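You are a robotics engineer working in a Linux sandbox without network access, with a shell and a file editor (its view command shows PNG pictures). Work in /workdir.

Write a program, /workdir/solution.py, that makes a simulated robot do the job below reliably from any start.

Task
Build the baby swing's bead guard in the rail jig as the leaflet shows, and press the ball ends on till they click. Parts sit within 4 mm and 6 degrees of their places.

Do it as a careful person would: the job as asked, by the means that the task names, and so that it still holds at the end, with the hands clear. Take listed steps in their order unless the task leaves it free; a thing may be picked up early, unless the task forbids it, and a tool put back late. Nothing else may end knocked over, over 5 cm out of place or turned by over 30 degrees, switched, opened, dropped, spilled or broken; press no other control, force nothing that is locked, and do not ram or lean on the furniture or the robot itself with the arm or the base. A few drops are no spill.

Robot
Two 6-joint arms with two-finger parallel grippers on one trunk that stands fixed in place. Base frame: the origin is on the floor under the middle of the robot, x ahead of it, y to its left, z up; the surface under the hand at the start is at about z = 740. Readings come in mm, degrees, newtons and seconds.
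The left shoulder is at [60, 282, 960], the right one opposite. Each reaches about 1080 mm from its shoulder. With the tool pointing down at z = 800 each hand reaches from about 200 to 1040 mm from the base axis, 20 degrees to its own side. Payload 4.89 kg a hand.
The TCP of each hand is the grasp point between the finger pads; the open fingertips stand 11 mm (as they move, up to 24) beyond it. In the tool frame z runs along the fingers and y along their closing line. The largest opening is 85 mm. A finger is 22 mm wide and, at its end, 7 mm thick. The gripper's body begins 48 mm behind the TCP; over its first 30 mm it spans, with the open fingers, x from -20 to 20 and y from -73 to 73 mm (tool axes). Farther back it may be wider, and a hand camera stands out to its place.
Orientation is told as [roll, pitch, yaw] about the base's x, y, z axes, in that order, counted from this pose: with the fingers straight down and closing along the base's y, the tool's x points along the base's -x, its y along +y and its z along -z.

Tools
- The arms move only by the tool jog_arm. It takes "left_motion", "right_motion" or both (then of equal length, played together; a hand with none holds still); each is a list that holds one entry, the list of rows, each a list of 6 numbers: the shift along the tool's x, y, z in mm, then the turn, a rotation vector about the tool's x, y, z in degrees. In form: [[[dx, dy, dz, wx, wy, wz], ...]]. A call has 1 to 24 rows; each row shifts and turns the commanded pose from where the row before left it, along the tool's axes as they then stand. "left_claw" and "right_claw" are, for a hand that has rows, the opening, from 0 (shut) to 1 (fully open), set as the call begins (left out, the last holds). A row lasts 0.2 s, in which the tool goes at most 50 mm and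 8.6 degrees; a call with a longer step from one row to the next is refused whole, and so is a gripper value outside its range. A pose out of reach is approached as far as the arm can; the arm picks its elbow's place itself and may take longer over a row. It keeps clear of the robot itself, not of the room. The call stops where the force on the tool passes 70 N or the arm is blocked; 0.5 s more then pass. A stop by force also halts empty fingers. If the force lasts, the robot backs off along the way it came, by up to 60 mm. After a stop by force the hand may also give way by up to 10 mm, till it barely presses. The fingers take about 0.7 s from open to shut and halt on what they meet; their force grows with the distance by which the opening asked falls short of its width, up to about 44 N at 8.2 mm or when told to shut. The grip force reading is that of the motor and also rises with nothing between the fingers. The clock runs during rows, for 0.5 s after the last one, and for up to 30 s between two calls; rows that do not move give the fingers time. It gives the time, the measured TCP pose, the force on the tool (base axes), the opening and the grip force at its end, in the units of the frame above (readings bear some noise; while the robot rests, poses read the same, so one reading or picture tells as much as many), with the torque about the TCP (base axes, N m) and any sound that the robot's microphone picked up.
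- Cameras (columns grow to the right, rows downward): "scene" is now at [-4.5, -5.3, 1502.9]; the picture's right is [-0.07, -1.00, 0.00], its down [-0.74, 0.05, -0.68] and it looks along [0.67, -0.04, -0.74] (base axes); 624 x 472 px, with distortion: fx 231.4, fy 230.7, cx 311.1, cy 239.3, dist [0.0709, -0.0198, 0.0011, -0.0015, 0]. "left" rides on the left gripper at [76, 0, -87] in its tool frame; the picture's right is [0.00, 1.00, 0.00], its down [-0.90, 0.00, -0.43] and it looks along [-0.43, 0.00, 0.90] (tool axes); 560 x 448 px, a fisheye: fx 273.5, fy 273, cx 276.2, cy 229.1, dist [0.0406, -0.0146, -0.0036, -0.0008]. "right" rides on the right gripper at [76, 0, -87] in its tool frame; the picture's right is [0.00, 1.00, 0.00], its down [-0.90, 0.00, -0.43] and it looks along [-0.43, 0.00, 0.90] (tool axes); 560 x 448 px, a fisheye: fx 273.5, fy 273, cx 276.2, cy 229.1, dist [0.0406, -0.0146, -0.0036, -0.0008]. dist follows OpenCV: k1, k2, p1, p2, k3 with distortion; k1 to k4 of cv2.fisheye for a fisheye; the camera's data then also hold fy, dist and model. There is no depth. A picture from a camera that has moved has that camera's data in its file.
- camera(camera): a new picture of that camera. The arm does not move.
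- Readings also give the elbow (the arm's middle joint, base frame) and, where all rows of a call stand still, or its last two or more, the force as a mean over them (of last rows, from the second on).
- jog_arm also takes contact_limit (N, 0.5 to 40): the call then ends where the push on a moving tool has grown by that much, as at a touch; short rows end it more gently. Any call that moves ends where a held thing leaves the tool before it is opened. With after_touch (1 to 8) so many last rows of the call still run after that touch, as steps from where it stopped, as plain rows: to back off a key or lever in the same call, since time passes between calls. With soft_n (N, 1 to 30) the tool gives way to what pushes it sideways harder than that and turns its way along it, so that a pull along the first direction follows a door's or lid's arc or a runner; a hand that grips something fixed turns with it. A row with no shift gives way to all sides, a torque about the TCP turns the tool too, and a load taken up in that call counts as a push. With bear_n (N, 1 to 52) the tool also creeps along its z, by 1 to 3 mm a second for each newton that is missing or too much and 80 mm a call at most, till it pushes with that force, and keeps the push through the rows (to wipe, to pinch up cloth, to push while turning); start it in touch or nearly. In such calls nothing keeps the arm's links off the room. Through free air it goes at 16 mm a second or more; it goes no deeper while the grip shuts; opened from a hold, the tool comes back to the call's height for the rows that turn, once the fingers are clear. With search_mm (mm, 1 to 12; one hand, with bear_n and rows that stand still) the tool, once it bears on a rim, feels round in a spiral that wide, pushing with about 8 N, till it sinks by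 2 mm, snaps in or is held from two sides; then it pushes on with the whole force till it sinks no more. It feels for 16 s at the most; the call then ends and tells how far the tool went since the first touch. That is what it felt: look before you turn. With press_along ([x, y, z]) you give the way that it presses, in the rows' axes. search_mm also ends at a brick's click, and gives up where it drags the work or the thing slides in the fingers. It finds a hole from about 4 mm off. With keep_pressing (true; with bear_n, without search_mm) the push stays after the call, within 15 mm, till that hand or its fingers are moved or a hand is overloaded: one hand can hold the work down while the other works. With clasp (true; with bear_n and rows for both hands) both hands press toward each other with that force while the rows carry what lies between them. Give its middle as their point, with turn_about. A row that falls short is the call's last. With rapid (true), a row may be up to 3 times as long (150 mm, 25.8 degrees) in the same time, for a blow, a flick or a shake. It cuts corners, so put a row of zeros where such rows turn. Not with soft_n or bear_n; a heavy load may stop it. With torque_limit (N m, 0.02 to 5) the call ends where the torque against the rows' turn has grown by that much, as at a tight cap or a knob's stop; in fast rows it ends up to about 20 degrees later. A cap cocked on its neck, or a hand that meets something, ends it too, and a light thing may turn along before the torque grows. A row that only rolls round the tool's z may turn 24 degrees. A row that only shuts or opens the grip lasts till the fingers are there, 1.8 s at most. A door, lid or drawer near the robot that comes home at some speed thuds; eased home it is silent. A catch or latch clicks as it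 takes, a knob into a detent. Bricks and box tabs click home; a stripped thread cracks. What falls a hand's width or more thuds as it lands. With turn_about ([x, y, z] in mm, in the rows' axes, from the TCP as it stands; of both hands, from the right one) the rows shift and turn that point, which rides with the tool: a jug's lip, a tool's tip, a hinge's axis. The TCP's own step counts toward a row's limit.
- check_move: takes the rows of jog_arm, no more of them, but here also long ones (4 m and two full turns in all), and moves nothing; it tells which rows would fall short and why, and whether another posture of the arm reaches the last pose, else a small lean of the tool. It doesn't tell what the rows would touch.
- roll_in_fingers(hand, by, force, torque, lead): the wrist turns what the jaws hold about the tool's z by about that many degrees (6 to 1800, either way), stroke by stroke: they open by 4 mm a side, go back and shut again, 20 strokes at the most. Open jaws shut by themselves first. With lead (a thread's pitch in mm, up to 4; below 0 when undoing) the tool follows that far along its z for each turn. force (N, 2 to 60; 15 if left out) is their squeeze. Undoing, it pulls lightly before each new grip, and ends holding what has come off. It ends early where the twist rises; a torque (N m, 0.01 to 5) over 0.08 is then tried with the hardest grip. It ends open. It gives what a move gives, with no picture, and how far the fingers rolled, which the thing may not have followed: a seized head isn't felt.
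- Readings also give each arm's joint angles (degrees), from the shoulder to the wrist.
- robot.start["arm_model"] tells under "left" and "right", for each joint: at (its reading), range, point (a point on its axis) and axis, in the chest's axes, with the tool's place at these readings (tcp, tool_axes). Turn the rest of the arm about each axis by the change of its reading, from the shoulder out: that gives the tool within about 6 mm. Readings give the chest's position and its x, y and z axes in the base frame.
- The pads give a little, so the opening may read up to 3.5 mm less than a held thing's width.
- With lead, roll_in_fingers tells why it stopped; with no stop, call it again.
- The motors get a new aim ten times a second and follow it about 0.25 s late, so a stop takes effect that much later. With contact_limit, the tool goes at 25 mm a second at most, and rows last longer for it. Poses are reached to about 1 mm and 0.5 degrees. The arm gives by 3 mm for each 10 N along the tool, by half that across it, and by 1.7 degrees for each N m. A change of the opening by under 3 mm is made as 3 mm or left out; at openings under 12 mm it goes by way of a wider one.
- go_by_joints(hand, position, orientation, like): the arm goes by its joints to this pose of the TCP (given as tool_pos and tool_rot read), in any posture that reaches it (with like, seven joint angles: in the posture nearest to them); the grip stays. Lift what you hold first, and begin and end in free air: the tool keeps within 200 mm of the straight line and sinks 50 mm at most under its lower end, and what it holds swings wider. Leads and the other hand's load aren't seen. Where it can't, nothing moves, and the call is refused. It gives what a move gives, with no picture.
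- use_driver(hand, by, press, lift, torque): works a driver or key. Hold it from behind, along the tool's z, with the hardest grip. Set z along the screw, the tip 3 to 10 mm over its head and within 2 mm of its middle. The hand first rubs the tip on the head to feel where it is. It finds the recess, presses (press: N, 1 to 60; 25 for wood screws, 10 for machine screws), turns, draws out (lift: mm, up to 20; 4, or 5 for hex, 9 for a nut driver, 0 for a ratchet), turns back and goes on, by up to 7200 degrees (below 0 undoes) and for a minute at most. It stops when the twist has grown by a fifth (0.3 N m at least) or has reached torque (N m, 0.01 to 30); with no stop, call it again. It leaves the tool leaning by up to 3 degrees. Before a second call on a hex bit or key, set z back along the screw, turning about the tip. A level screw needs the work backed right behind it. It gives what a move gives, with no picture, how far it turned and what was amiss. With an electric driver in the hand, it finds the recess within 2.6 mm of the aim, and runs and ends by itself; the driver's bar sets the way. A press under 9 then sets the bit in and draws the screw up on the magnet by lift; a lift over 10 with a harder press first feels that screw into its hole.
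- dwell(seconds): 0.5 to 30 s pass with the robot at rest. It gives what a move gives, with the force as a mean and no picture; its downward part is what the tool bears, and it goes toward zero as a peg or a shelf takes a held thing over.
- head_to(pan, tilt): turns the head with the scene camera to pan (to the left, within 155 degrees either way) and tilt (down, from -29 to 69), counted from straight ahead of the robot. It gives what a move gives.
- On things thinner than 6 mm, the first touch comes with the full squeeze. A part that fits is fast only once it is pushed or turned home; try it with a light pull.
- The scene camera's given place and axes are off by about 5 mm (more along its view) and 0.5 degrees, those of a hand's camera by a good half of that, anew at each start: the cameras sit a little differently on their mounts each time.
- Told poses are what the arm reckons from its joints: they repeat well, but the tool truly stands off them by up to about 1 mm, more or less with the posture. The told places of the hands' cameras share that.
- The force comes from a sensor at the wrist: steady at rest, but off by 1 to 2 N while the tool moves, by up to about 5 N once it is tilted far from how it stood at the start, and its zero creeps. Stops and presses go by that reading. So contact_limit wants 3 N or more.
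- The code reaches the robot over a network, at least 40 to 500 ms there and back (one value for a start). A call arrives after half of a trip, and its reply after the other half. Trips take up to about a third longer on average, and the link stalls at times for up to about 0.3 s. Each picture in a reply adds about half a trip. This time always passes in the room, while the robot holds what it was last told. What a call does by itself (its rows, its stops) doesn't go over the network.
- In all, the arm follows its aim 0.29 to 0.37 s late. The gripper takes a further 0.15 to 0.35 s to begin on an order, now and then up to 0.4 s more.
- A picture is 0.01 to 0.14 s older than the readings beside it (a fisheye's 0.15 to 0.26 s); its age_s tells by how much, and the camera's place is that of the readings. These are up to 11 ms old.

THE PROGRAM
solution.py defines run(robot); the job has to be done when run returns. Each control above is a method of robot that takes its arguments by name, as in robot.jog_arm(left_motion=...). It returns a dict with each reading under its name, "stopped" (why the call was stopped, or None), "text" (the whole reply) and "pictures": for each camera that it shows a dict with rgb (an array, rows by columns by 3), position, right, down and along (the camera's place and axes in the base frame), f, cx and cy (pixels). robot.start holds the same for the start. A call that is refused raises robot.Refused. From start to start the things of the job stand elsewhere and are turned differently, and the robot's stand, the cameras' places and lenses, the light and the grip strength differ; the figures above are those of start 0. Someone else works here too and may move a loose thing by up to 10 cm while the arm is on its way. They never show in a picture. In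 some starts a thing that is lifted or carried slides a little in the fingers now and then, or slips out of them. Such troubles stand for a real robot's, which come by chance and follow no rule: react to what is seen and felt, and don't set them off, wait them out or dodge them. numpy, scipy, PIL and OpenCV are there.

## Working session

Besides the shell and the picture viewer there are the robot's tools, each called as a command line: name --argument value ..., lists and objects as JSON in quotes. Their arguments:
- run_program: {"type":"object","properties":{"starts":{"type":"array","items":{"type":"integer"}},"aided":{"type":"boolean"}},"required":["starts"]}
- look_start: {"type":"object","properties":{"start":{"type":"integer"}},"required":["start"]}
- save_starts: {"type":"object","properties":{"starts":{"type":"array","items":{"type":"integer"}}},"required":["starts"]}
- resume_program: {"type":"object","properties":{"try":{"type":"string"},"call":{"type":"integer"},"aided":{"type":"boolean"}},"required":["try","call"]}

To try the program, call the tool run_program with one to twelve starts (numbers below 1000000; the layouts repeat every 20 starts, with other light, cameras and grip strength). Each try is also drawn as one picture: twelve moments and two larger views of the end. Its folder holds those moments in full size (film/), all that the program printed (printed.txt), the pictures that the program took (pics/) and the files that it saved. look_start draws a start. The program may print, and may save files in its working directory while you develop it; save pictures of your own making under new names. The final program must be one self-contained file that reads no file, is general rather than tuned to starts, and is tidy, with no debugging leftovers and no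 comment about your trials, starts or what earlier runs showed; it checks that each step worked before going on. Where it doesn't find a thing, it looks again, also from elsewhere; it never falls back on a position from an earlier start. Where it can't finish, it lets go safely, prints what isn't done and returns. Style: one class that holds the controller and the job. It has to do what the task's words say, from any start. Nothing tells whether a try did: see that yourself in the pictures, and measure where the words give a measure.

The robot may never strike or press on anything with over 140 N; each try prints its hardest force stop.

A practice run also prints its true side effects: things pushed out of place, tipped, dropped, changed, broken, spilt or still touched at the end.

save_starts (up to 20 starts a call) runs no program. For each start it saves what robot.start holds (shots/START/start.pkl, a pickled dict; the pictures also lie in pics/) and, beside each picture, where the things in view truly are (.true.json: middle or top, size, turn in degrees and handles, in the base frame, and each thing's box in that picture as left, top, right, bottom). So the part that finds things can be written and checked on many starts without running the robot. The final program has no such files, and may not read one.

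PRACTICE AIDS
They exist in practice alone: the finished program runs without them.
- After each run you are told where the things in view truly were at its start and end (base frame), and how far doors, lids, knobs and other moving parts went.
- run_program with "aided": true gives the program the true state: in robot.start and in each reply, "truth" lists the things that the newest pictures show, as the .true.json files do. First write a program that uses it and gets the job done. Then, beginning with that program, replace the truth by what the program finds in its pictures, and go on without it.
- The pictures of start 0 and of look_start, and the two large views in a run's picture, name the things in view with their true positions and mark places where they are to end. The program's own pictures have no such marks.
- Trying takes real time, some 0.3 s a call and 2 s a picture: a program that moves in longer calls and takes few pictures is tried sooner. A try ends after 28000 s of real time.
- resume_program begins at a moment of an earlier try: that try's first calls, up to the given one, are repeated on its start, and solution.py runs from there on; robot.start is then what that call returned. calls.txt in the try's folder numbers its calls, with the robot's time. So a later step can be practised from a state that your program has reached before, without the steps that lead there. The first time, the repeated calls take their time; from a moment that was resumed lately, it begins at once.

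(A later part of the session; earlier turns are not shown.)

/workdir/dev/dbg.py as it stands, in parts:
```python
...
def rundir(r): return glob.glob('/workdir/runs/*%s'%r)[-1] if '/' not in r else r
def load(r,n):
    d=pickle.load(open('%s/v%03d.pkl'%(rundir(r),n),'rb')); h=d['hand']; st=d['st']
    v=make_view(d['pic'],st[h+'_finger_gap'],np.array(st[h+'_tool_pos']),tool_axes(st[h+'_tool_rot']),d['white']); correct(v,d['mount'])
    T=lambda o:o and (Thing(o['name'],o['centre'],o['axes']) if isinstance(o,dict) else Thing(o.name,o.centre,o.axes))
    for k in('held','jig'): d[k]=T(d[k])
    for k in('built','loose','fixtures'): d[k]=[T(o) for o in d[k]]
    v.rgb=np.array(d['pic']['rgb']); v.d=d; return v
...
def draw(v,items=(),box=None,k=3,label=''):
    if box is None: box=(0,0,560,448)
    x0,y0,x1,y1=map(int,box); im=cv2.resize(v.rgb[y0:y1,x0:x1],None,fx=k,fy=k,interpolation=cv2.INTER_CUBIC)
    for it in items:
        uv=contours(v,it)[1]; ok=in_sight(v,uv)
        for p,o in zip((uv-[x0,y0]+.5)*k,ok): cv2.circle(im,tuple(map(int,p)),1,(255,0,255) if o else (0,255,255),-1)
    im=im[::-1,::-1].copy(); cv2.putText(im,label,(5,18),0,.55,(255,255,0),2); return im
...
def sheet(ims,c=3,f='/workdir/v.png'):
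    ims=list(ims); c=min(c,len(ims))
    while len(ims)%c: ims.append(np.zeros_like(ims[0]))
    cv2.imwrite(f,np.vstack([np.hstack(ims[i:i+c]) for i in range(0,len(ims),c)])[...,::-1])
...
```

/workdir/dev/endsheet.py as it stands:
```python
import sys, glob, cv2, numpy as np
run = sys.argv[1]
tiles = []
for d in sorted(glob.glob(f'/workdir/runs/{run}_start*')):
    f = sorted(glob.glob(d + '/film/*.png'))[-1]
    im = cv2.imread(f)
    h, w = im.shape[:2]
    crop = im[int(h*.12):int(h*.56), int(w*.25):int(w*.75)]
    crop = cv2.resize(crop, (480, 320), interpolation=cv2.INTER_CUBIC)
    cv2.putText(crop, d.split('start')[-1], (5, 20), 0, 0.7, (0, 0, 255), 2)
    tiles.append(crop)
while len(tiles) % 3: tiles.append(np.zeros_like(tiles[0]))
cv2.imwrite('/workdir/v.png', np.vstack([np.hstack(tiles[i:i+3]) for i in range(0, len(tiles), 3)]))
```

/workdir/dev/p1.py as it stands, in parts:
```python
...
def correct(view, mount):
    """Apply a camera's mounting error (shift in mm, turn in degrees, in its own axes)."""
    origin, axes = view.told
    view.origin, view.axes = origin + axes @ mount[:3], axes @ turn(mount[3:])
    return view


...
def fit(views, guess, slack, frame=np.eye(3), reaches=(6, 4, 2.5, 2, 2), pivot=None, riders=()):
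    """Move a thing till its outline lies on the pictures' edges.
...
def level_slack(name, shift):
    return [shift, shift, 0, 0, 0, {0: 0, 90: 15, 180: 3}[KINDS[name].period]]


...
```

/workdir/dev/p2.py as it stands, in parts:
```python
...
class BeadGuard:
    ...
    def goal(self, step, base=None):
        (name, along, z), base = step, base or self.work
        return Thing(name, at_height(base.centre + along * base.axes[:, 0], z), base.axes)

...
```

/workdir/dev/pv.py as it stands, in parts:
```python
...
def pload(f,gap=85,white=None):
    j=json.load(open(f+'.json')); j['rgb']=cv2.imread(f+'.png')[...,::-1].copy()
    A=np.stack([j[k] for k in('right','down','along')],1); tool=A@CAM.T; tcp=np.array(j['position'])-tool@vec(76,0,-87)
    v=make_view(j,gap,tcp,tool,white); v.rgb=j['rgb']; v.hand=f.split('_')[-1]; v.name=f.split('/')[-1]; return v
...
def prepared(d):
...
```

run_program --starts '[270,271,272,273,276,277,278,279,284,290,296,299]'

```text
start 270: the program ran to its end; ended at 811 s after 499 calls; force stops 0; side effects: none; picture: runs/034_start270/film.png
truly, at the start (base frame, mm): dark bottom rail middle [603.0, -12.0, 753.0], turned 88.0 degrees; green disc bead middle [738.0, -264.0, 748.0], turned -31.0 degrees; blue barrel bead middle [611.0, -188.0, 753.0], turned -130.0 degrees; green disc bead middle [937.0, 337.0, 748.0], turned -46.0 degrees; plain barrel bead middle [782.0, 219.0, 753.0], turned -83.0 degrees; yellow disc bead middle [779.0, 331.0, 748.0], turned 133.0 degrees; plain barrel bead middle [579.0, 193.0, 753.0], turned -114.0 degrees; red cube bead middle [447.0, 239.0, 753.0], turned -95.0 degrees; plain barrel bead middle [487.0, 375.0, 753.0], turned -101.0 degrees; red cube bead middle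 [588.0, 276.0, 753.0], turned 157.0 degrees; blue barrel bead middle [491.0, 72.0, 753.0], turned -3.0 degrees; red cube bead middle [497.0, 280.0, 753.0], turned 33.0 degrees; blue barrel bead middle [544.0, 6.0, 753.0], turned 150.0 degrees; pale top rail middle [815.0, 51.0, 750.0], turned -101.0 degrees; guard spindle middle [736.0, -179.0, 821.0], turned -85.0 degrees; guard spindle middle [780.0, -175.0, 821.0], turned -85.0 degrees
truly, at the end (base frame, mm): dark bottom rail middle [700.0, 29.0, 765.0], turned -90.0 degrees; green disc bead middle [700.0, 109.0, 786.0], turned -70.0 degrees; blue barrel bead middle [700.0, 29.0, 791.0], turned -157.0 degrees; green disc bead middle [700.0, -51.0, 786.0], turned -47.0 degrees; plain barrel bead middle [700.0, 29.0, 833.0], turned -109.0 degrees; yellow disc bead middle [700.0, 29.0, 812.0], turned 90.0 degrees; plain barrel bead middle [700.0, 109.0, 807.0], turned -146.0 degrees; red cube bead middle [700.0, 109.0, 833.0], turned -89.0 degrees; plain barrel bead middle [700.0, -51.0, 807.0], turned -99.0 degrees; red cube bead middle [700.0, -51.0, 833.0], turned 179.0 degrees; blue barrel bead middle [699.0, -51.0, 859.0], turned -3.0 degrees; red cube bead middle [700.0, 29.0, 859.0], turned 0.0 degrees; blue barrel bead middle [700.0, 109.0, 859.0], turned 150.0 degrees; pale top rail middle [700.0, 29.0, 882.0], turned -90.0 degrees; guard spindle middle [700.0, -51.0, 830.0], turned -80.0 degrees; ball end middle [700.0, 109.0, 905.0], turned -51.0 degrees
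Setback: the ball is not where it was.
The bead guard is built.

start 271: the program ran to its end; ended at 784 s after 524 calls; force stops 0; side effects: none; picture: runs/034_start271/film.png
truly, at the start (base frame, mm): dark bottom rail middle [427.0, -164.0, 753.0], turned -13.0 degrees; green disc bead middle [559.0, -279.0, 748.0], turned -62.0 degrees; blue barrel bead middle [528.0, -427.0, 753.0], turned -12.0 degrees; green disc bead middle [765.0, 197.0, 748.0], turned 102.0 degrees; plain barrel bead middle [494.0, 108.0, 753.0], turned -163.0 degrees; yellow disc bead middle [395.0, 105.0, 748.0], turned -83.0 degrees; plain barrel bead middle [571.0, 173.0, 753.0], turned 98.0 degrees; red cube bead middle [704.0, 180.0, 753.0], turned -44.0 degrees; plain barrel bead middle [576.0, 114.0, 753.0], turned -106.0 degrees; red cube bead middle [412.0, -67.0, 753.0], turned -102.0 degrees; blue barrel bead middle [480.0, -270.0, 753.0], turned -38.0 degrees; red cube bead middle [511.0, -19.0, 753.0], turned -111.0 degrees; blue barrel bead middle [705.0, -154.0, 753.0], turned -121.0 degrees; pale top rail middle [764.0, -69.0, 750.0], turned -93.0 degrees; guard spindle middle [661.0, -280.0, 821.0], turned -85.0 degrees; guard spindle middle [706.0, -276.0, 821.0], turned -85.0 degrees
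truly, at the end (base frame, mm): dark bottom rail middle [651.0, -69.0, 765.0], turned 90.0 degrees; green disc bead middle [651.0, -150.0, 786.0], turned -87.0 degrees; blue barrel bead middle [652.0, -149.0, 859.0], turned 3.0 degrees; green disc bead middle [651.0, 11.0, 786.0], turned 68.0 degrees; plain barrel bead middle [651.0, 10.0, 807.0], turned -167.0 degrees; yellow disc bead middle [651.0, -70.0, 812.0], turned -104.0 degrees; plain barrel bead middle [651.0, -69.0, 833.0], turned 103.0 degrees; red cube bead middle [651.0, -69.0, 859.0], turned 0.0 degrees; plain barrel bead middle [651.0, -149.0, 807.0], turned -83.0 degrees; red cube bead middle [651.0, 10.0, 833.0], turned -91.0 degrees; blue barrel bead middle [651.0, 10.0, 859.0], turned -38.0 degrees; red cube bead middle [651.0, -149.0, 833.0], turned -91.0 degrees; blue barrel bead middle [651.0, -69.0, 791.0], turned -125.0 degrees; pale top rail middle [652.0, -69.0, 882.0], turned -90.0 degrees; guard spindle middle [651.0, -149.0, 830.0], turned -87.0 degrees; guard spindle middle [651.0, -69.0, 830.0], turned -88.0 degrees
Setback: the dark rail is not where it was.
The bead guard is built.

start 272: the program ran to its end; ended at 756 s after 432 calls; force stops 0; side effects: none; picture: runs/034_start272/film.png
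truly, at the start (base frame, mm): dark bottom rail middle [485.0, 102.0, 753.0], turned 97.0 degrees; green disc bead middle [707.0, -212.0, 748.0], turned 85.0 degrees; blue barrel bead middle [759.0, -325.0, 753.0], turned 73.0 degrees; green disc bead middle [387.0, 120.0, 748.0], turned 67.0 degrees; plain barrel bead middle [463.0, 362.0, 753.0], turned 35.0 degrees; yellow disc bead middle [670.0, 361.0, 748.0], turned 108.0 degrees; plain barrel bead middle [422.0, 298.0, 753.0], turned -52.0 degrees; red cube bead middle [654.0, 250.0, 753.0], turned 112.0 degrees; plain barrel bead middle [774.0, 311.0, 753.0], turned 147.0 degrees; red cube bead middle [596.0, 278.0, 753.0], turned 168.0 degrees; blue barrel bead middle [416.0, -171.0, 753.0], turned 39.0 degrees; red cube bead middle [711.0, 204.0, 753.0], turned 125.0 degrees; blue barrel bead middle [486.0, -63.0, 753.0], turned 13.0 degrees; pale top rail middle [693.0, 25.0, 750.0], turned -98.0 degrees; guard spindle middle [551.0, -191.0, 821.0], turned -92.0 degrees; guard spindle middle [595.0, -192.0, 821.0], turned -92.0 degrees
truly, at the end (base frame, mm): dark bottom rail middle [600.0, 29.0, 765.0], turned 90.0 degrees; green disc bead middle [600.0, -51.0, 786.0], turned -13.0 degrees; blue barrel bead middle [600.0, 110.0, 859.0], turned 74.0 degrees; green disc bead middle [600.0, 110.0, 786.0], turned 36.0 degrees; plain barrel bead middle [600.0, 110.0, 807.0], turned 31.0 degrees; yellow disc bead middle [600.0, 30.0, 812.0], turned 70.0 degrees; plain barrel bead middle [600.0, -51.0, 807.0], turned -58.0 degrees; red cube bead middle [600.0, -51.0, 833.0], turned 90.0 degrees; plain barrel bead middle [600.0, 30.0, 833.0], turned 165.0 degrees; red cube bead middle [600.0, 110.0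, 833.0], turned -180.0 degrees; blue barrel bead middle [601.0, 29.0, 791.0], turned 49.0 degrees; red cube bead middle [600.0, 30.0, 859.0], turned 90.0 degrees; blue barrel bead middle [600.0, -51.0, 859.0], turned 13.0 degrees; pale top rail middle [600.0, 29.0, 882.0], turned -90.0 degrees; guard spindle middle [600.0, 29.0, 830.0], turned -95.0 degrees; guard spindle middle [600.0, -51.0, 830.0], turned -93.0 degrees
The bead guard is built.

start 273: the program ran to its end; ended at 745 s after 490 calls; force stops 0; side effects: none; picture: runs/034_start273/film.png
truly, at the start (base frame, mm): dark bottom rail middle [415.0, -115.0, 753.0], turned -173.0 degrees; green disc bead middle [567.0, -187.0, 748.0], turned -79.0 degrees; blue barrel bead middle [723.0, -336.0, 753.0], turned 128.0 degrees; green disc bead middle [738.0, 264.0, 748.0], turned 131.0 degrees; plain barrel bead middle [615.0, 349.0, 753.0], turned -100.0 degrees; yellow disc bead middle [836.0, 341.0, 748.0], turned 97.0 degrees; plain barrel bead middle [524.0, 113.0, 753.0], turned -45.0 degrees; red cube bead middle [535.0, 374.0, 753.0], turned 112.0 degrees; plain barrel bead middle [481.0, 216.0, 753.0], turned 55.0 degrees; red cube bead middle [735.0, 370.0, 753.0], turned 44.0 degrees; blue barrel bead middle [480.0, 49.0, 753.0], turned -139.0 degrees; red cube bead middle [578.0, 233.0, 753.0], turned -60.0 degrees; blue barrel bead middle [559.0, -371.0, 753.0], turned -69.0 degrees; pale top rail middle [757.0, 30.0, 750.0], turned -89.0 degrees; guard spindle middle [693.0, -204.0, 821.0], turned -89.0 degrees; guard spindle middle [738.0, -204.0, 821.0], turned -89.0 degrees
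truly, at the end (base frame, mm): dark bottom rail middle [650.0, 30.0, 765.0], turned 90.0 degrees; green disc bead middle [651.0, -50.0, 786.0], turned -109.0 degrees; blue barrel bead middle [651.0, -51.0, 859.0], turned 127.0 degrees; green disc bead middle [650.0, 110.0, 786.0], turned 95.0 degrees; plain barrel bead middle [651.0, 110.0, 807.0], turned -101.0 degrees; yellow disc bead middle [651.0, 30.0, 812.0], turned 88.0 degrees; plain barrel bead middle [651.0, 30.0, 833.0], turned -45.0 degrees; red cube bead middle [651.0, 110.0, 833.0], turned 88.0 degrees; plain barrel bead middle [651.0, -50.0, 807.0], turned 58.0 degrees; red cube bead middle [652.0, 30.0, 859.0], turned 90.0 degrees; blue barrel bead middle [651.0, 30.0, 791.0], turned -147.0 degrees; red cube bead middle [651.0, -50.0, 833.0], turned -90.0 degrees; blue barrel bead middle [651.0, 110.0, 859.0], turned -69.0 degrees; pale top rail middle [651.0, 30.0, 882.0], turned -90.0 degrees; guard spindle middle [651.0, -50.0, 830.0], turned -89.0 degrees; ball end middle [651.0, -50.0, 905.0], turned -101.0 degrees
Setback: the dark rail is not where it was.
The bead guard is built.

start 276: the program ran to its end; ended at 761 s after 504 calls; force stops 0; side effects: none; picture: runs/034_start276/film.png
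truly, at the start (base frame, mm): dark bottom rail middle [407.0, 106.0, 753.0], turned 176.0 degrees; green disc bead middle [457.0, 8.0, 748.0], turned 179.0 degrees; blue barrel bead middle [379.0, -21.0, 753.0], turned 99.0 degrees; green disc bead middle [654.0, 221.0, 748.0], turned -82.0 degrees; plain barrel bead middle [490.0, 216.0, 753.0], turned 15.0 degrees; yellow disc bead middle [781.0, 346.0, 748.0], turned 164.0 degrees; plain barrel bead middle [413.0, 204.0, 753.0], turned -148.0 degrees; red cube bead middle [532.0, 329.0, 753.0], turned -99.0 degrees; plain barrel bead middle [600.0, 314.0, 753.0], turned -19.0 degrees; red cube bead middle [524.0, -104.0, 753.0], turned -61.0 degrees; blue barrel bead middle [445.0, -175.0, 753.0], turned 154.0 degrees; red cube bead middle [405.0, 349.0, 753.0], turned -25.0 degrees; blue barrel bead middle [632.0, -350.0, 753.0], turned 136.0 degrees; pale top rail middle [721.0, -43.0, 750.0], turned -92.0 degrees; guard spindle middle [563.0, -184.0, 821.0], turned -82.0 degrees; guard spindle middle [608.0, -178.0, 821.0], turned -82.0 degrees
truly, at the end (base frame, mm): dark bottom rail middle [599.0, 30.0, 765.0], turned 90.0 degrees; green disc bead middle [599.0, 111.0, 786.0], turned 150.0 degrees; blue barrel bead middle [600.0, 111.0, 859.0], turned 99.0 degrees; green disc bead middle [599.0, -49.0, 786.0], turned -137.0 degrees; plain barrel bead middle [600.0, -50.0, 807.0], turned -23.0 degrees; yellow disc bead middle [600.0, 31.0, 812.0], turned 157.0 degrees; plain barrel bead middle [599.0, 30.0, 833.0], turned -176.0 degrees; red cube bead middle [600.0, 111.0, 833.0], turned -90.0 degrees; plain barrel bead middle [600.0, 111.0, 807.0], turned -16.0 degrees; red cube bead middle [600.0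, 30.0, 859.0], turned -90.0 degrees; blue barrel bead middle [600.0, -49.0, 859.0], turned 153.0 degrees; red cube bead middle [600.0, -49.0, 833.0], turned -2.0 degrees; blue barrel bead middle [599.0, 31.0, 791.0], turned 140.0 degrees; pale top rail middle [600.0, 31.0, 882.0], turned -90.0 degrees; guard spindle middle [599.0, -50.0, 830.0], turned -77.0 degrees; ball end middle [600.0, 111.0, 905.0], turned -35.0 degrees
Setback: the dark rail is not where it was.
The bead guard is built.

start 277: the program ran to its end; ended at 738 s after 464 calls; force stops 0; side effects: none; picture: runs/034_start277/film.png
truly, at the start (base frame, mm): dark bottom rail middle [406.0, 28.0, 753.0], turned -103.0 degrees; green disc bead middle [755.0, -397.0, 748.0], turned 64.0 degrees; blue barrel bead middle [724.0, -227.0, 753.0], turned 65.0 degrees; green disc bead middle [442.0, 322.0, 748.0], turned -175.0 degrees; plain barrel bead middle [709.0, 298.0, 753.0], turned -9.0 degrees; yellow disc bead middle [638.0, 226.0, 748.0], turned 37.0 degrees; plain barrel bead middle [884.0, 285.0, 753.0], turned -57.0 degrees; red cube bead middle [615.0, 316.0, 753.0], turned 14.0 degrees; plain barrel bead middle [565.0, 260.0, 753.0], turned 54.0 degrees; red cube bead middle [592.0, 157.0, 753.0], turned 125.0 degrees; blue barrel bead middle [655.0, -400.0, 753.0], turned -16.0 degrees; red cube bead middle [500.0, 109.0, 753.0], turned -62.0 degrees; blue barrel bead middle [320.0, -326.0, 753.0], turned -95.0 degrees; pale top rail middle [689.0, -54.0, 750.0], turned -78.0 degrees; guard spindle middle [530.0, -281.0, 821.0], turned -90.0 degrees; guard spindle middle [575.0, -281.0, 821.0], turned -90.0 degrees
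truly, at the end (base frame, mm): dark bottom rail middle [600.0, -20.0, 765.0], turned -90.0 degrees; green disc bead middle [601.0, -100.0, 786.0], turned 34.0 degrees; blue barrel bead middle [601.0, -100.0, 859.0], turned 95.0 degrees; green disc bead middle [600.0, 60.0, 786.0], turned 174.0 degrees; plain barrel bead middle [601.0, -100.0, 807.0], turned -16.0 degrees; yellow disc bead middle [600.0, -20.0, 812.0], turned -3.0 degrees; plain barrel bead middle [600.0, -20.0, 833.0], turned -55.0 degrees; red cube bead middle [600.0, 60.0, 833.0], turned 0.0 degrees; plain barrel bead middle [600.0, 60.0, 807.0], turned 61.0 degrees; red cube bead middle [600.0, -20.0, 859.0], turned -180.0 degrees; blue barrel bead middle [600.0, 60.0, 859.0], turned -11.0 degrees; red cube bead middle [601.0, -100.0, 833.0], turned -91.0 degrees; blue barrel bead middle [600.0, -20.0, 791.0], turned -109.0 degrees; pale top rail middle [600.0, -20.0, 882.0], turned -90.0 degrees; guard spindle middle [601.0, -100.0, 830.0], turned -90.0 degrees; ball end middle [600.0, 60.0, 905.0], turned 171.0 degrees
The bead guard is built.

start 278: the program ran to its end; ended at 764 s after 466 calls; force stops 0; side effects: none; picture: runs/034_start278/film.png
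truly, at the start (base frame, mm): dark bottom rail middle [668.0, -22.0, 753.0], turned -95.0 degrees; green disc bead middle [664.0, -205.0, 748.0], turned 130.0 degrees; blue barrel bead middle [527.0, -413.0, 753.0], turned 67.0 degrees; green disc bead middle [620.0, 191.0, 748.0], turned 52.0 degrees; plain barrel bead middle [427.0, 106.0, 753.0], turned 78.0 degrees; yellow disc bead middle [540.0, -5.0, 748.0], turned -114.0 degrees; plain barrel bead middle [778.0, 281.0, 753.0], turned 13.0 degrees; red cube bead middle [921.0, 188.0, 753.0], turned -139.0 degrees; plain barrel bead middle [799.0, 182.0, 753.0], turned -155.0 degrees; red cube bead middle [872.0, 281.0, 753.0], turned -26.0 degrees; blue barrel bead middle [586.0, -67.0, 753.0], turned -147.0 degrees; red cube bead middle [696.0, 144.0, 753.0], turned -48.0 degrees; blue barrel bead middle [448.0, -327.0, 753.0], turned -28.0 degrees; pale top rail middle [848.0, -5.0, 750.0], turned -81.0 degrees; guard spindle middle [775.0, -305.0, 821.0], turned -77.0 degrees; guard spindle middle [818.0, -295.0, 821.0], turned -77.0 degrees
truly, at the end (base frame, mm): dark bottom rail middle [751.0, -70.0, 765.0], turned 90.0 degrees; green disc bead middle [751.0, -151.0, 786.0], turned 93.0 degrees; blue barrel bead middle [752.0, -151.0, 859.0], turned 67.0 degrees; green disc bead middle [751.0, 9.0, 786.0], turned 35.0 degrees; plain barrel bead middle [751.0, -151.0, 807.0], turned 79.0 degrees; yellow disc bead middle [751.0, -71.0, 812.0], turned -147.0 degrees; plain barrel bead middle [751.0, -70.0, 833.0], turned -21.0 degrees; red cube bead middle [752.0, -71.0, 859.0], turned -90.0 degrees; plain barrel bead middle [751.0, 9.0, 807.0], turned -153.0 degrees; red cube bead middle [752.0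, 9.0, 833.0], turned 1.0 degrees; blue barrel bead middle [751.0, 9.0, 859.0], turned -147.0 degrees; red cube bead middle [751.0, -151.0, 833.0], turned -91.0 degrees; blue barrel bead middle [751.0, -71.0, 791.0], turned -36.0 degrees; pale top rail middle [752.0, -71.0, 882.0], turned -90.0 degrees; guard spindle middle [751.0, 9.0, 830.0], turned -78.0 degrees; guard spindle middle [751.0, -151.0, 830.0], turned -78.0 degrees
The bead guard is built.

start 279: the program ran to its end; ended at 820 s after 441 calls; force stops 0; side effects: none; picture: runs/034_start279/film.png
truly, at the start (base frame, mm): dark bottom rail middle [399.0, -96.0, 753.0], turned -173.0 degrees; green disc bead middle [592.0, -296.0, 748.0], turned -8.0 degrees; blue barrel bead middle [413.0, -357.0, 753.0], turned 42.0 degrees; green disc bead middle [478.0, 8.0, 748.0], turned 154.0 degrees; plain barrel bead middle [301.0, -25.0, 753.0], turned -96.0 degrees; yellow disc bead middle [418.0, 212.0, 748.0], turned -174.0 degrees; plain barrel bead middle [335.0, 66.0, 753.0], turned -147.0 degrees; red cube bead middle [541.0, 189.0, 753.0], turned -177.0 degrees; plain barrel bead middle [631.0, 175.0, 753.0], turned 143.0 degrees; red cube bead middle [513.0, 111.0, 753.0], turned 54.0 degrees; blue barrel bead middle [484.0, -276.0, 753.0], turned -118.0 degrees; red cube bead middle [638.0, 237.0, 753.0], turned 124.0 degrees; blue barrel bead middle [756.0, -399.0, 753.0], turned 169.0 degrees; pale top rail middle [689.0, -5.0, 750.0], turned -92.0 degrees; guard spindle middle [673.0, -314.0, 821.0], turned -76.0 degrees; guard spindle middle [716.0, -303.0, 821.0], turned -76.0 degrees
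truly, at the end (base frame, mm): dark bottom rail middle [600.0, -70.0, 765.0], turned 90.0 degrees; green disc bead middle [600.0, 10.0, 786.0], turned -50.0 degrees; blue barrel bead middle [601.0, 10.0, 859.0], turned 42.0 degrees; green disc bead middle [600.0, -151.0, 786.0], turned 121.0 degrees; plain barrel bead middle [600.0, 10.0, 807.0], turned -112.0 degrees; yellow disc bead middle [601.0, -71.0, 812.0], turned 168.0 degrees; plain barrel bead middle [600.0, -150.0, 807.0], turned -146.0 degrees; red cube bead middle [601.0, 9.0, 833.0], turned 179.0 degrees; plain barrel bead middle [600.0, -70.0, 833.0], turned 113.0 degrees; red cube bead middle [601.0, -70.0, 859.0], turned 91.0 degrees; blue barrel bead middle [600.0, -70.0, 791.0], turned -127.0 degrees; red cube bead middle [601.0, -150.0, 833.0], turned 90.0 degrees; blue barrel bead middle [601.0, -150.0, 859.0], turned 168.0 degrees; pale top rail middle [601.0, -70.0, 882.0], turned -90.0 degrees; guard spindle middle [601.0, 10.0, 830.0], turned -75.0 degrees; guard spindle middle [601.0, -70.0, 830.0], turned -72.0 degrees
The bead guard is built.

start 284: the program ran to its end; ended at 741 s after 506 calls; force stops 0; side effects: none; picture: runs/034_start284/film.png
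truly, at the start (base frame, mm): dark bottom rail middle [503.0, -173.0, 753.0], turned -71.0 degrees; green disc bead middle [843.0, -258.0, 748.0], turned -107.0 degrees; blue barrel bead middle [672.0, -317.0, 753.0], turned -17.0 degrees; green disc bead middle [602.0, 86.0, 748.0], turned 34.0 degrees; plain barrel bead middle [448.0, 358.0, 753.0], turned -168.0 degrees; yellow disc bead middle [565.0, 7.0, 748.0], turned 145.0 degrees; plain barrel bead middle [745.0, 374.0, 753.0], turned -68.0 degrees; red cube bead middle [800.0, 294.0, 753.0], turned 87.0 degrees; plain barrel bead middle [654.0, 320.0, 753.0], turned -102.0 degrees; red cube bead middle [599.0, 294.0, 753.0], turned 10.0 degrees; blue barrel bead middle [969.0, -250.0, 753.0], turned -79.0 degrees; red cube bead middle [569.0, 207.0, 753.0], turned -164.0 degrees; blue barrel bead middle [519.0, -346.0, 753.0], turned -14.0 degrees; pale top rail middle [803.0, -18.0, 750.0], turned 105.0 degrees; guard spindle middle [733.0, -189.0, 821.0], turned -89.0 degrees; guard spindle middle [778.0, -188.0, 821.0], turned -89.0 degrees
truly, at the end (base frame, mm): dark bottom rail middle [700.0, 30.0, 765.0], turned -90.0 degrees; green disc bead middle [700.0, -50.0, 786.0], turned -111.0 degrees; blue barrel bead middle [700.0, 29.0, 791.0], turned -36.0 degrees; green disc bead middle [700.0, 110.0, 786.0], turned 6.0 degrees; plain barrel bead middle [700.0, 110.0, 807.0], turned -167.0 degrees; yellow disc bead middle [700.0, 29.0, 812.0], turned 118.0 degrees; plain barrel bead middle [700.0, 30.0, 833.0], turned -99.0 degrees; red cube bead middle [700.0, 110.0, 833.0], turned 90.0 degrees; plain barrel bead middle [700.0, -50.0, 807.0], turned -99.0 degrees; red cube bead middle [699.0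, -50.0, 833.0], turned -2.0 degrees; blue barrel bead middle [699.0, -50.0, 859.0], turned -124.0 degrees; red cube bead middle [701.0, 30.0, 859.0], turned 180.0 degrees; blue barrel bead middle [701.0, 110.0, 859.0], turned -13.0 degrees; pale top rail middle [700.0, 30.0, 882.0], turned -91.0 degrees; guard spindle middle [699.0, -50.0, 830.0], turned -90.0 degrees; ball end middle [699.0, -50.0, 905.0], turned 11.0 degrees
Setback: the ball is not where it was.
The bead guard is built.

start 290: the program ran to its end; ended at 684 s after 424 calls; force stops 0; side effects: none; picture: runs/034_start290/film.png
truly, at the start (base frame, mm): dark bottom rail middle [603.0, -12.0, 753.0], turned 88.0 degrees; green disc bead middle [738.0, -264.0, 748.0], turned -31.0 degrees; blue barrel bead middle [611.0, -188.0, 753.0], turned -130.0 degrees; green disc bead middle [937.0, 338.0, 748.0], turned -46.0 degrees; plain barrel bead middle [782.0, 219.0, 753.0], turned -83.0 degrees; yellow disc bead middle [779.0, 331.0, 748.0], turned 133.0 degrees; plain barrel bead middle [579.0, 193.0, 753.0], turned -114.0 degrees; red cube bead middle [447.0, 239.0, 753.0], turned -95.0 degrees; plain barrel bead middle [487.0, 376.0, 753.0], turned -101.0 degrees; red cube bead middle [588.0, 276.0, 753.0], turned 157.0 degrees; blue barrel bead middle [491.0, 72.0, 753.0], turned -3.0 degrees; red cube bead middle [497.0, 280.0, 753.0], turned 33.0 degrees; blue barrel bead middle [544.0, 6.0, 753.0], turned 150.0 degrees; pale top rail middle [815.0, 51.0, 750.0], turned -100.0 degrees; guard spindle middle [736.0, -179.0, 821.0], turned -85.0 degrees; guard spindle middle [780.0, -175.0, 821.0], turned -85.0 degrees
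truly, at the end (base frame, mm): dark bottom rail middle [700.0, 30.0, 765.0], turned -90.0 degrees; green disc bead middle [700.0, 109.0, 786.0], turned -69.0 degrees; blue barrel bead middle [700.0, 30.0, 791.0], turned -153.0 degrees; green disc bead middle [700.0, -50.0, 786.0], turned -47.0 degrees; plain barrel bead middle [700.0, 30.0, 833.0], turned -76.0 degrees; yellow disc bead middle [700.0, 30.0, 812.0], turned 100.0 degrees; plain barrel bead middle [700.0, 109.0, 807.0], turned -117.0 degrees; red cube bead middle [701.0, 109.0, 833.0], turned -91.0 degrees; plain barrel bead middle [700.0, -50.0, 807.0], turned -100.0 degrees; red cube bead middle [700.0, -50.0, 833.0], turned 178.0 degrees; blue barrel bead middle [700.0, -50.0, 859.0], turned -2.0 degrees; red cube bead middle [701.0, 30.0, 859.0], turned 0.0 degrees; blue barrel bead middle [701.0, 110.0, 859.0], turned 149.0 degrees; pale top rail middle [700.0, 30.0, 882.0], turned -90.0 degrees; guard spindle middle [700.0, 30.0, 830.0], turned -87.0 degrees; guard spindle middle [700.0, 110.0, 830.0], turned -83.0 degrees
The bead guard is built.

start 296: the program ran to its end; ended at 763 s after 441 calls; force stops 0; side effects: none; picture: runs/034_start296/film.png
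truly, at the start (base frame, mm): dark bottom rail middle [407.0, 106.0, 753.0], turned 176.0 degrees; green disc bead middle [457.0, 8.0, 748.0], turned 179.0 degrees; blue barrel bead middle [379.0, -21.0, 753.0], turned 99.0 degrees; green disc bead middle [654.0, 221.0, 748.0], turned -82.0 degrees; plain barrel bead middle [490.0, 216.0, 753.0], turned 15.0 degrees; yellow disc bead middle [781.0, 346.0, 748.0], turned 164.0 degrees; plain barrel bead middle [413.0, 204.0, 753.0], turned -148.0 degrees; red cube bead middle [532.0, 329.0, 753.0], turned -99.0 degrees; plain barrel bead middle [600.0, 314.0, 753.0], turned -19.0 degrees; red cube bead middle [524.0, -104.0, 753.0], turned -61.0 degrees; blue barrel bead middle [445.0, -175.0, 753.0], turned 154.0 degrees; red cube bead middle [405.0, 349.0, 753.0], turned -25.0 degrees; blue barrel bead middle [632.0, -350.0, 753.0], turned 136.0 degrees; pale top rail middle [721.0, -43.0, 750.0], turned -92.0 degrees; guard spindle middle [563.0, -184.0, 821.0], turned -82.0 degrees; guard spindle middle [608.0, -178.0, 821.0], turned -82.0 degrees
truly, at the end (base frame, mm): dark bottom rail middle [600.0, 30.0, 765.0], turned 90.0 degrees; green disc bead middle [600.0, 110.0, 786.0], turned 150.0 degrees; blue barrel bead middle [599.0, -49.0, 859.0], turned 100.0 degrees; green disc bead middle [600.0, -49.0, 786.0], turned -142.0 degrees; plain barrel bead middle [600.0, 110.0, 807.0], turned 7.0 degrees; yellow disc bead middle [600.0, 31.0, 812.0], turned 143.0 degrees; plain barrel bead middle [600.0, -50.0, 807.0], turned -144.0 degrees; red cube bead middle [601.0, 111.0, 833.0], turned -89.0 degrees; plain barrel bead middle [600.0, 31.0, 833.0], turned -18.0 degrees; red cube bead middle [600.0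, 31.0, 859.0], turned -89.0 degrees; blue barrel bead middle [600.0, 31.0, 791.0], turned 143.0 degrees; red cube bead middle [600.0, -49.0, 833.0], turned -1.0 degrees; blue barrel bead middle [601.0, 111.0, 859.0], turned 136.0 degrees; pale top rail middle [600.0, 31.0, 882.0], turned -90.0 degrees; guard spindle middle [600.0, 30.0, 830.0], turned -78.0 degrees; guard spindle middle [600.0, -50.0, 830.0], turned -82.0 degrees
The bead guard is built.

start 299: the program ran to its end; ended at 865 s after 493 calls; force stops 0; side effects: none; picture: runs/034_start299/film.png
truly, at the start (base frame, mm): dark bottom rail middle [399.0, -97.0, 753.0], turned -173.0 degrees; green disc bead middle [592.0, -296.0, 748.0], turned -8.0 degrees; blue barrel bead middle [413.0, -357.0, 753.0], turned 42.0 degrees; green disc bead middle [478.0, 8.0, 748.0], turned 154.0 degrees; plain barrel bead middle [301.0, -25.0, 753.0], turned -96.0 degrees; yellow disc bead middle [418.0, 212.0, 748.0], turned -174.0 degrees; plain barrel bead middle [335.0, 66.0, 753.0], turned -147.0 degrees; red cube bead middle [541.0, 189.0, 753.0], turned -177.0 degrees; plain barrel bead middle [631.0, 174.0, 753.0], turned 143.0 degrees; red cube bead middle [513.0, 111.0, 753.0], turned 54.0 degrees; blue barrel bead middle [484.0, -276.0, 753.0], turned -118.0 degrees; red cube bead middle [638.0, 237.0, 753.0], turned 124.0 degrees; blue barrel bead middle [756.0, -400.0, 753.0], turned 169.0 degrees; pale top rail middle [689.0, -6.0, 750.0], turned -92.0 degrees; guard spindle middle [673.0, -315.0, 821.0], turned -76.0 degrees; guard spindle middle [716.0, -304.0, 821.0], turned -76.0 degrees
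truly, at the end (base frame, mm): dark bottom rail middle [600.0, -71.0, 765.0], turned -90.0 degrees; green disc bead middle [600.0, 9.0, 786.0], turned -37.0 degrees; blue barrel bead middle [600.0, 9.0, 859.0], turned 42.0 degrees; green disc bead middle [600.0, -151.0, 786.0], turned 151.0 degrees; plain barrel bead middle [601.0, -151.0, 807.0], turned -110.0 degrees; yellow disc bead middle [600.0, -70.0, 812.0], turned 167.0 degrees; plain barrel bead middle [600.0, 10.0, 807.0], turned -174.0 degrees; red cube bead middle [601.0, 10.0, 833.0], turned -180.0 degrees; plain barrel bead middle [601.0, -70.0, 833.0], turned 82.0 degrees; red cube bead middle [601.0, -150.0, 833.0], turned 89.0 degrees; blue barrel bead middle [600.0, -71.0, 791.0], turned -156.0 degrees; red cube bead middle [601.0, -70.0, 859.0], turned 90.0 degrees; blue barrel bead middle [601.0, -151.0, 859.0], turned 169.0 degrees; pale top rail middle [601.0, -71.0, 882.0], turned -90.0 degrees; guard spindle middle [600.0, 9.0, 830.0], turned -78.0 degrees; guard spindle middle [601.0, -151.0, 830.0], turned -78.0 degrees
Setback: the dark rail is not seen in its place.
The bead guard is built.
```

```bash
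cd /workdir; sed -i 's/crop = im\[int(h\*.12):int(h\*.56), int(w\*.25):int(w\*.75)\]/crop = im[int(h*.2):int(h*.68), int(w*.22):int(w*.78)]/' dev/endsheet.py; python dev/endsheet.py 034; python - <<'EOF'
import json,glob
for s,a,b in ((299,20,44),(271,21,40),(273,21,38),(276,21,38)):
    print(s)
    for f in sorted(glob.glob(f'runs/034_start{s}/pics/*.json'))[a:b]:
        j=json.load(open(f)); p=j.get('position')
        print(f.split('/')[-1][:-5], ','.join(str(round(x)) for x in p), end=' | ')
    print()
EOF
```

```text
299
063_right 482,-200,924 | 068_right 457,-196,970 | 070_right 457,-357,969 | 074_right 359,-276,1010 | 081_left 522,-70,1036 | 084_left 391,-20,1027 | 088_left 325,-105,917 | 093_left 324,-106,856 | 097_left 601,-146,900 | 104_left 600,-145,966 | 107_left 414,-29,976 | 110_left 413,-119,977 | 113_left 326,74,1136 | 115_left 536,73,1136 | 118_left 615,306,1135 | 120_left 366,294,1137 | 123_right 325,-146,1136 | 126_right 536,-146,1137 | 128_right 615,-375,1137 | 130_right 366,-366,1138 | 134_right 412,-31,979 | 137_right 596,-225,1016 | 142_right 598,-314,1016 | 150_right 524,11,1004 | 
271
064_right 533,-195,965 | 066_right 533,-357,964 | 070_right 434,-276,1005 | 077_left 611,-153,899 | 081_left 610,-153,839 | 085_left 455,-109,883 | 097_left 572,-69,1037 | 100_left 408,-238,1028 | 104_left 352,-145,916 | 109_left 370,-124,1036 | 116_left 376,74,1137 | 118_left 586,76,1136 | 120_left 666,304,1137 | 122_left 415,295,1137 | 126_right 375,-145,1136 | 128_right 585,-145,1138 | 130_right 665,-376,1138 | 133_right 415,-363,1135 | 136_right 462,-29,977 | 
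273
065_right 538,-107,966 | 067_right 539,-268,966 | 071_right 438,-187,1005 | 078_left 575,30,1035 | 081_left 404,-40,1027 | 085_left 338,-124,917 | 090_left 357,-76,1036 | 097_left 375,173,1136 | 099_left 586,173,1136 | 102_left 666,404,1137 | 104_left 415,394,1136 | 108_right 373,-45,1135 | 110_right 586,-45,1137 | 112_right 665,-276,1136 | 115_right 415,-266,1136 | 119_right 462,71,977 | 121_right 463,-21,977 | 
276
065_right 420,-92,970 | 067_right 420,-251,970 | 071_right 322,-172,1010 | 078_left 525,30,1035 | 081_left 401,30,1026 | 085_left 331,112,917 | 090_left 351,146,1036 | 097_left 325,175,1136 | 099_left 535,175,1136 | 102_left 615,405,1138 | 104_left 364,394,1135 | 108_right 324,-44,1136 | 110_right 535,-44,1136 | 112_right 613,-275,1137 | 115_right 365,-265,1137 | 119_right 413,71,976 | 121_right 413,-20,978 | 
```

View /workdir/v.png

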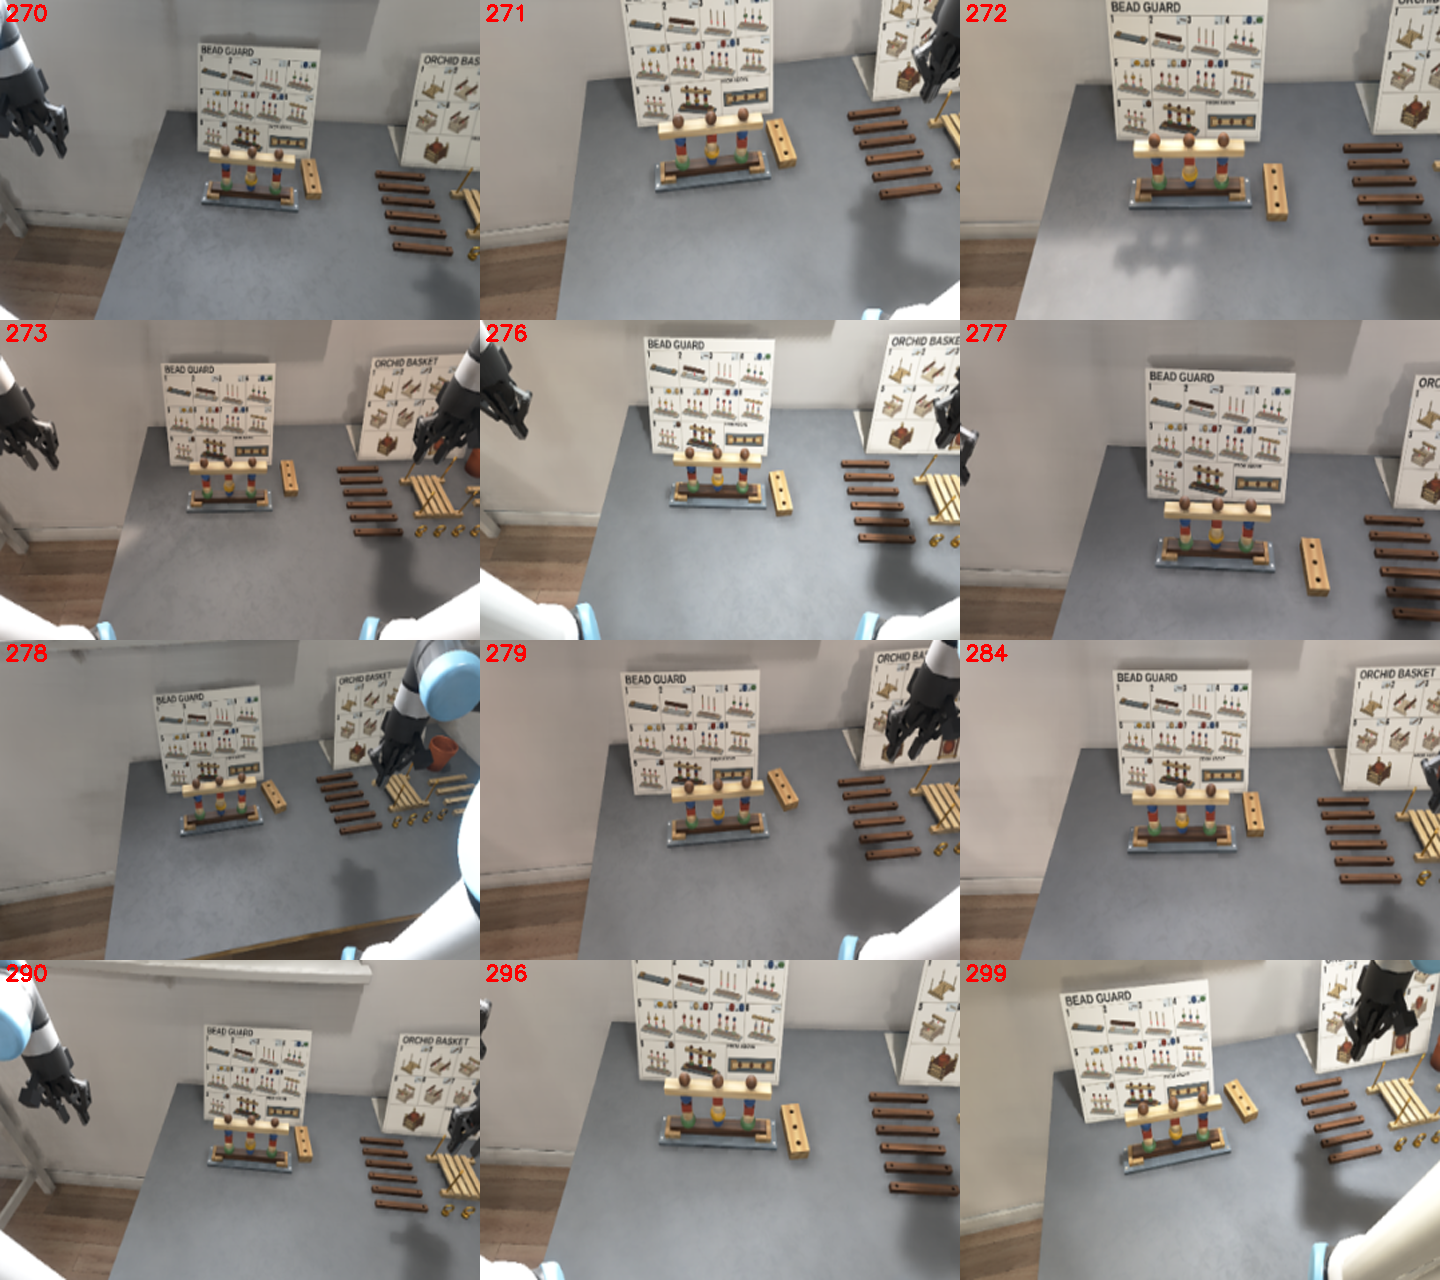

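```bash
cd /workdir/dev; cat > t22.py <<'EOF'
from pv import *
d=rundir('034_start299'); b,views=prepared(d)
ims=[]
b.log=lambda *a:print(*[np.round(x,1) if isinstance(x,(float,np.ndarray)) else x for x in a])
white={v.hand:v.white for v in views}
for n,gap in (('104_left',44),('107_left',44),('110_left',44),('134_right',85)):
    v=pload(d+'/pics/'+n,gap,white[n[4:]]); correct(v,b.mount[v.hand]); part=b.goal(b.todo[0])
    f=fit([v],part,level_slack('dark rail',2),reaches=(4,2.5,2,2)); print(n,f.centre.round(1),part.centre.round(1),round(f.support,2),round(f.seen,2),round(f.match,2))
    ims.append(draw(v,[f],k=1,label=n))
for r,n in (('271','100_left'),('271','104_left'),('273','081_left'),('273','085_left'),('276','085_left')):
    ims.append(draw(pload(rundir('034_start'+r)+'/pics/'+n),k=1,label=r+' '+n))
sheet([im[40:] if 0 else im for im in ims])
EOF
python t22.py
```

```text
104_left [600.5 -68.5 765. ] [600.2 -69.5 765. ] 0.55 1.0 0.82
107_left [601.8 -71.  765. ] [600.2 -69.5 765. ] 0.43 1.0 0.77
110_left [601.3 -68.8 765. ] [600.2 -69.5 765. ] 0.51 1.0 0.76
134_right [600.8 -70.8 765. ] [600.2 -69.5 765. ] 0.43 1.0 0.74
```

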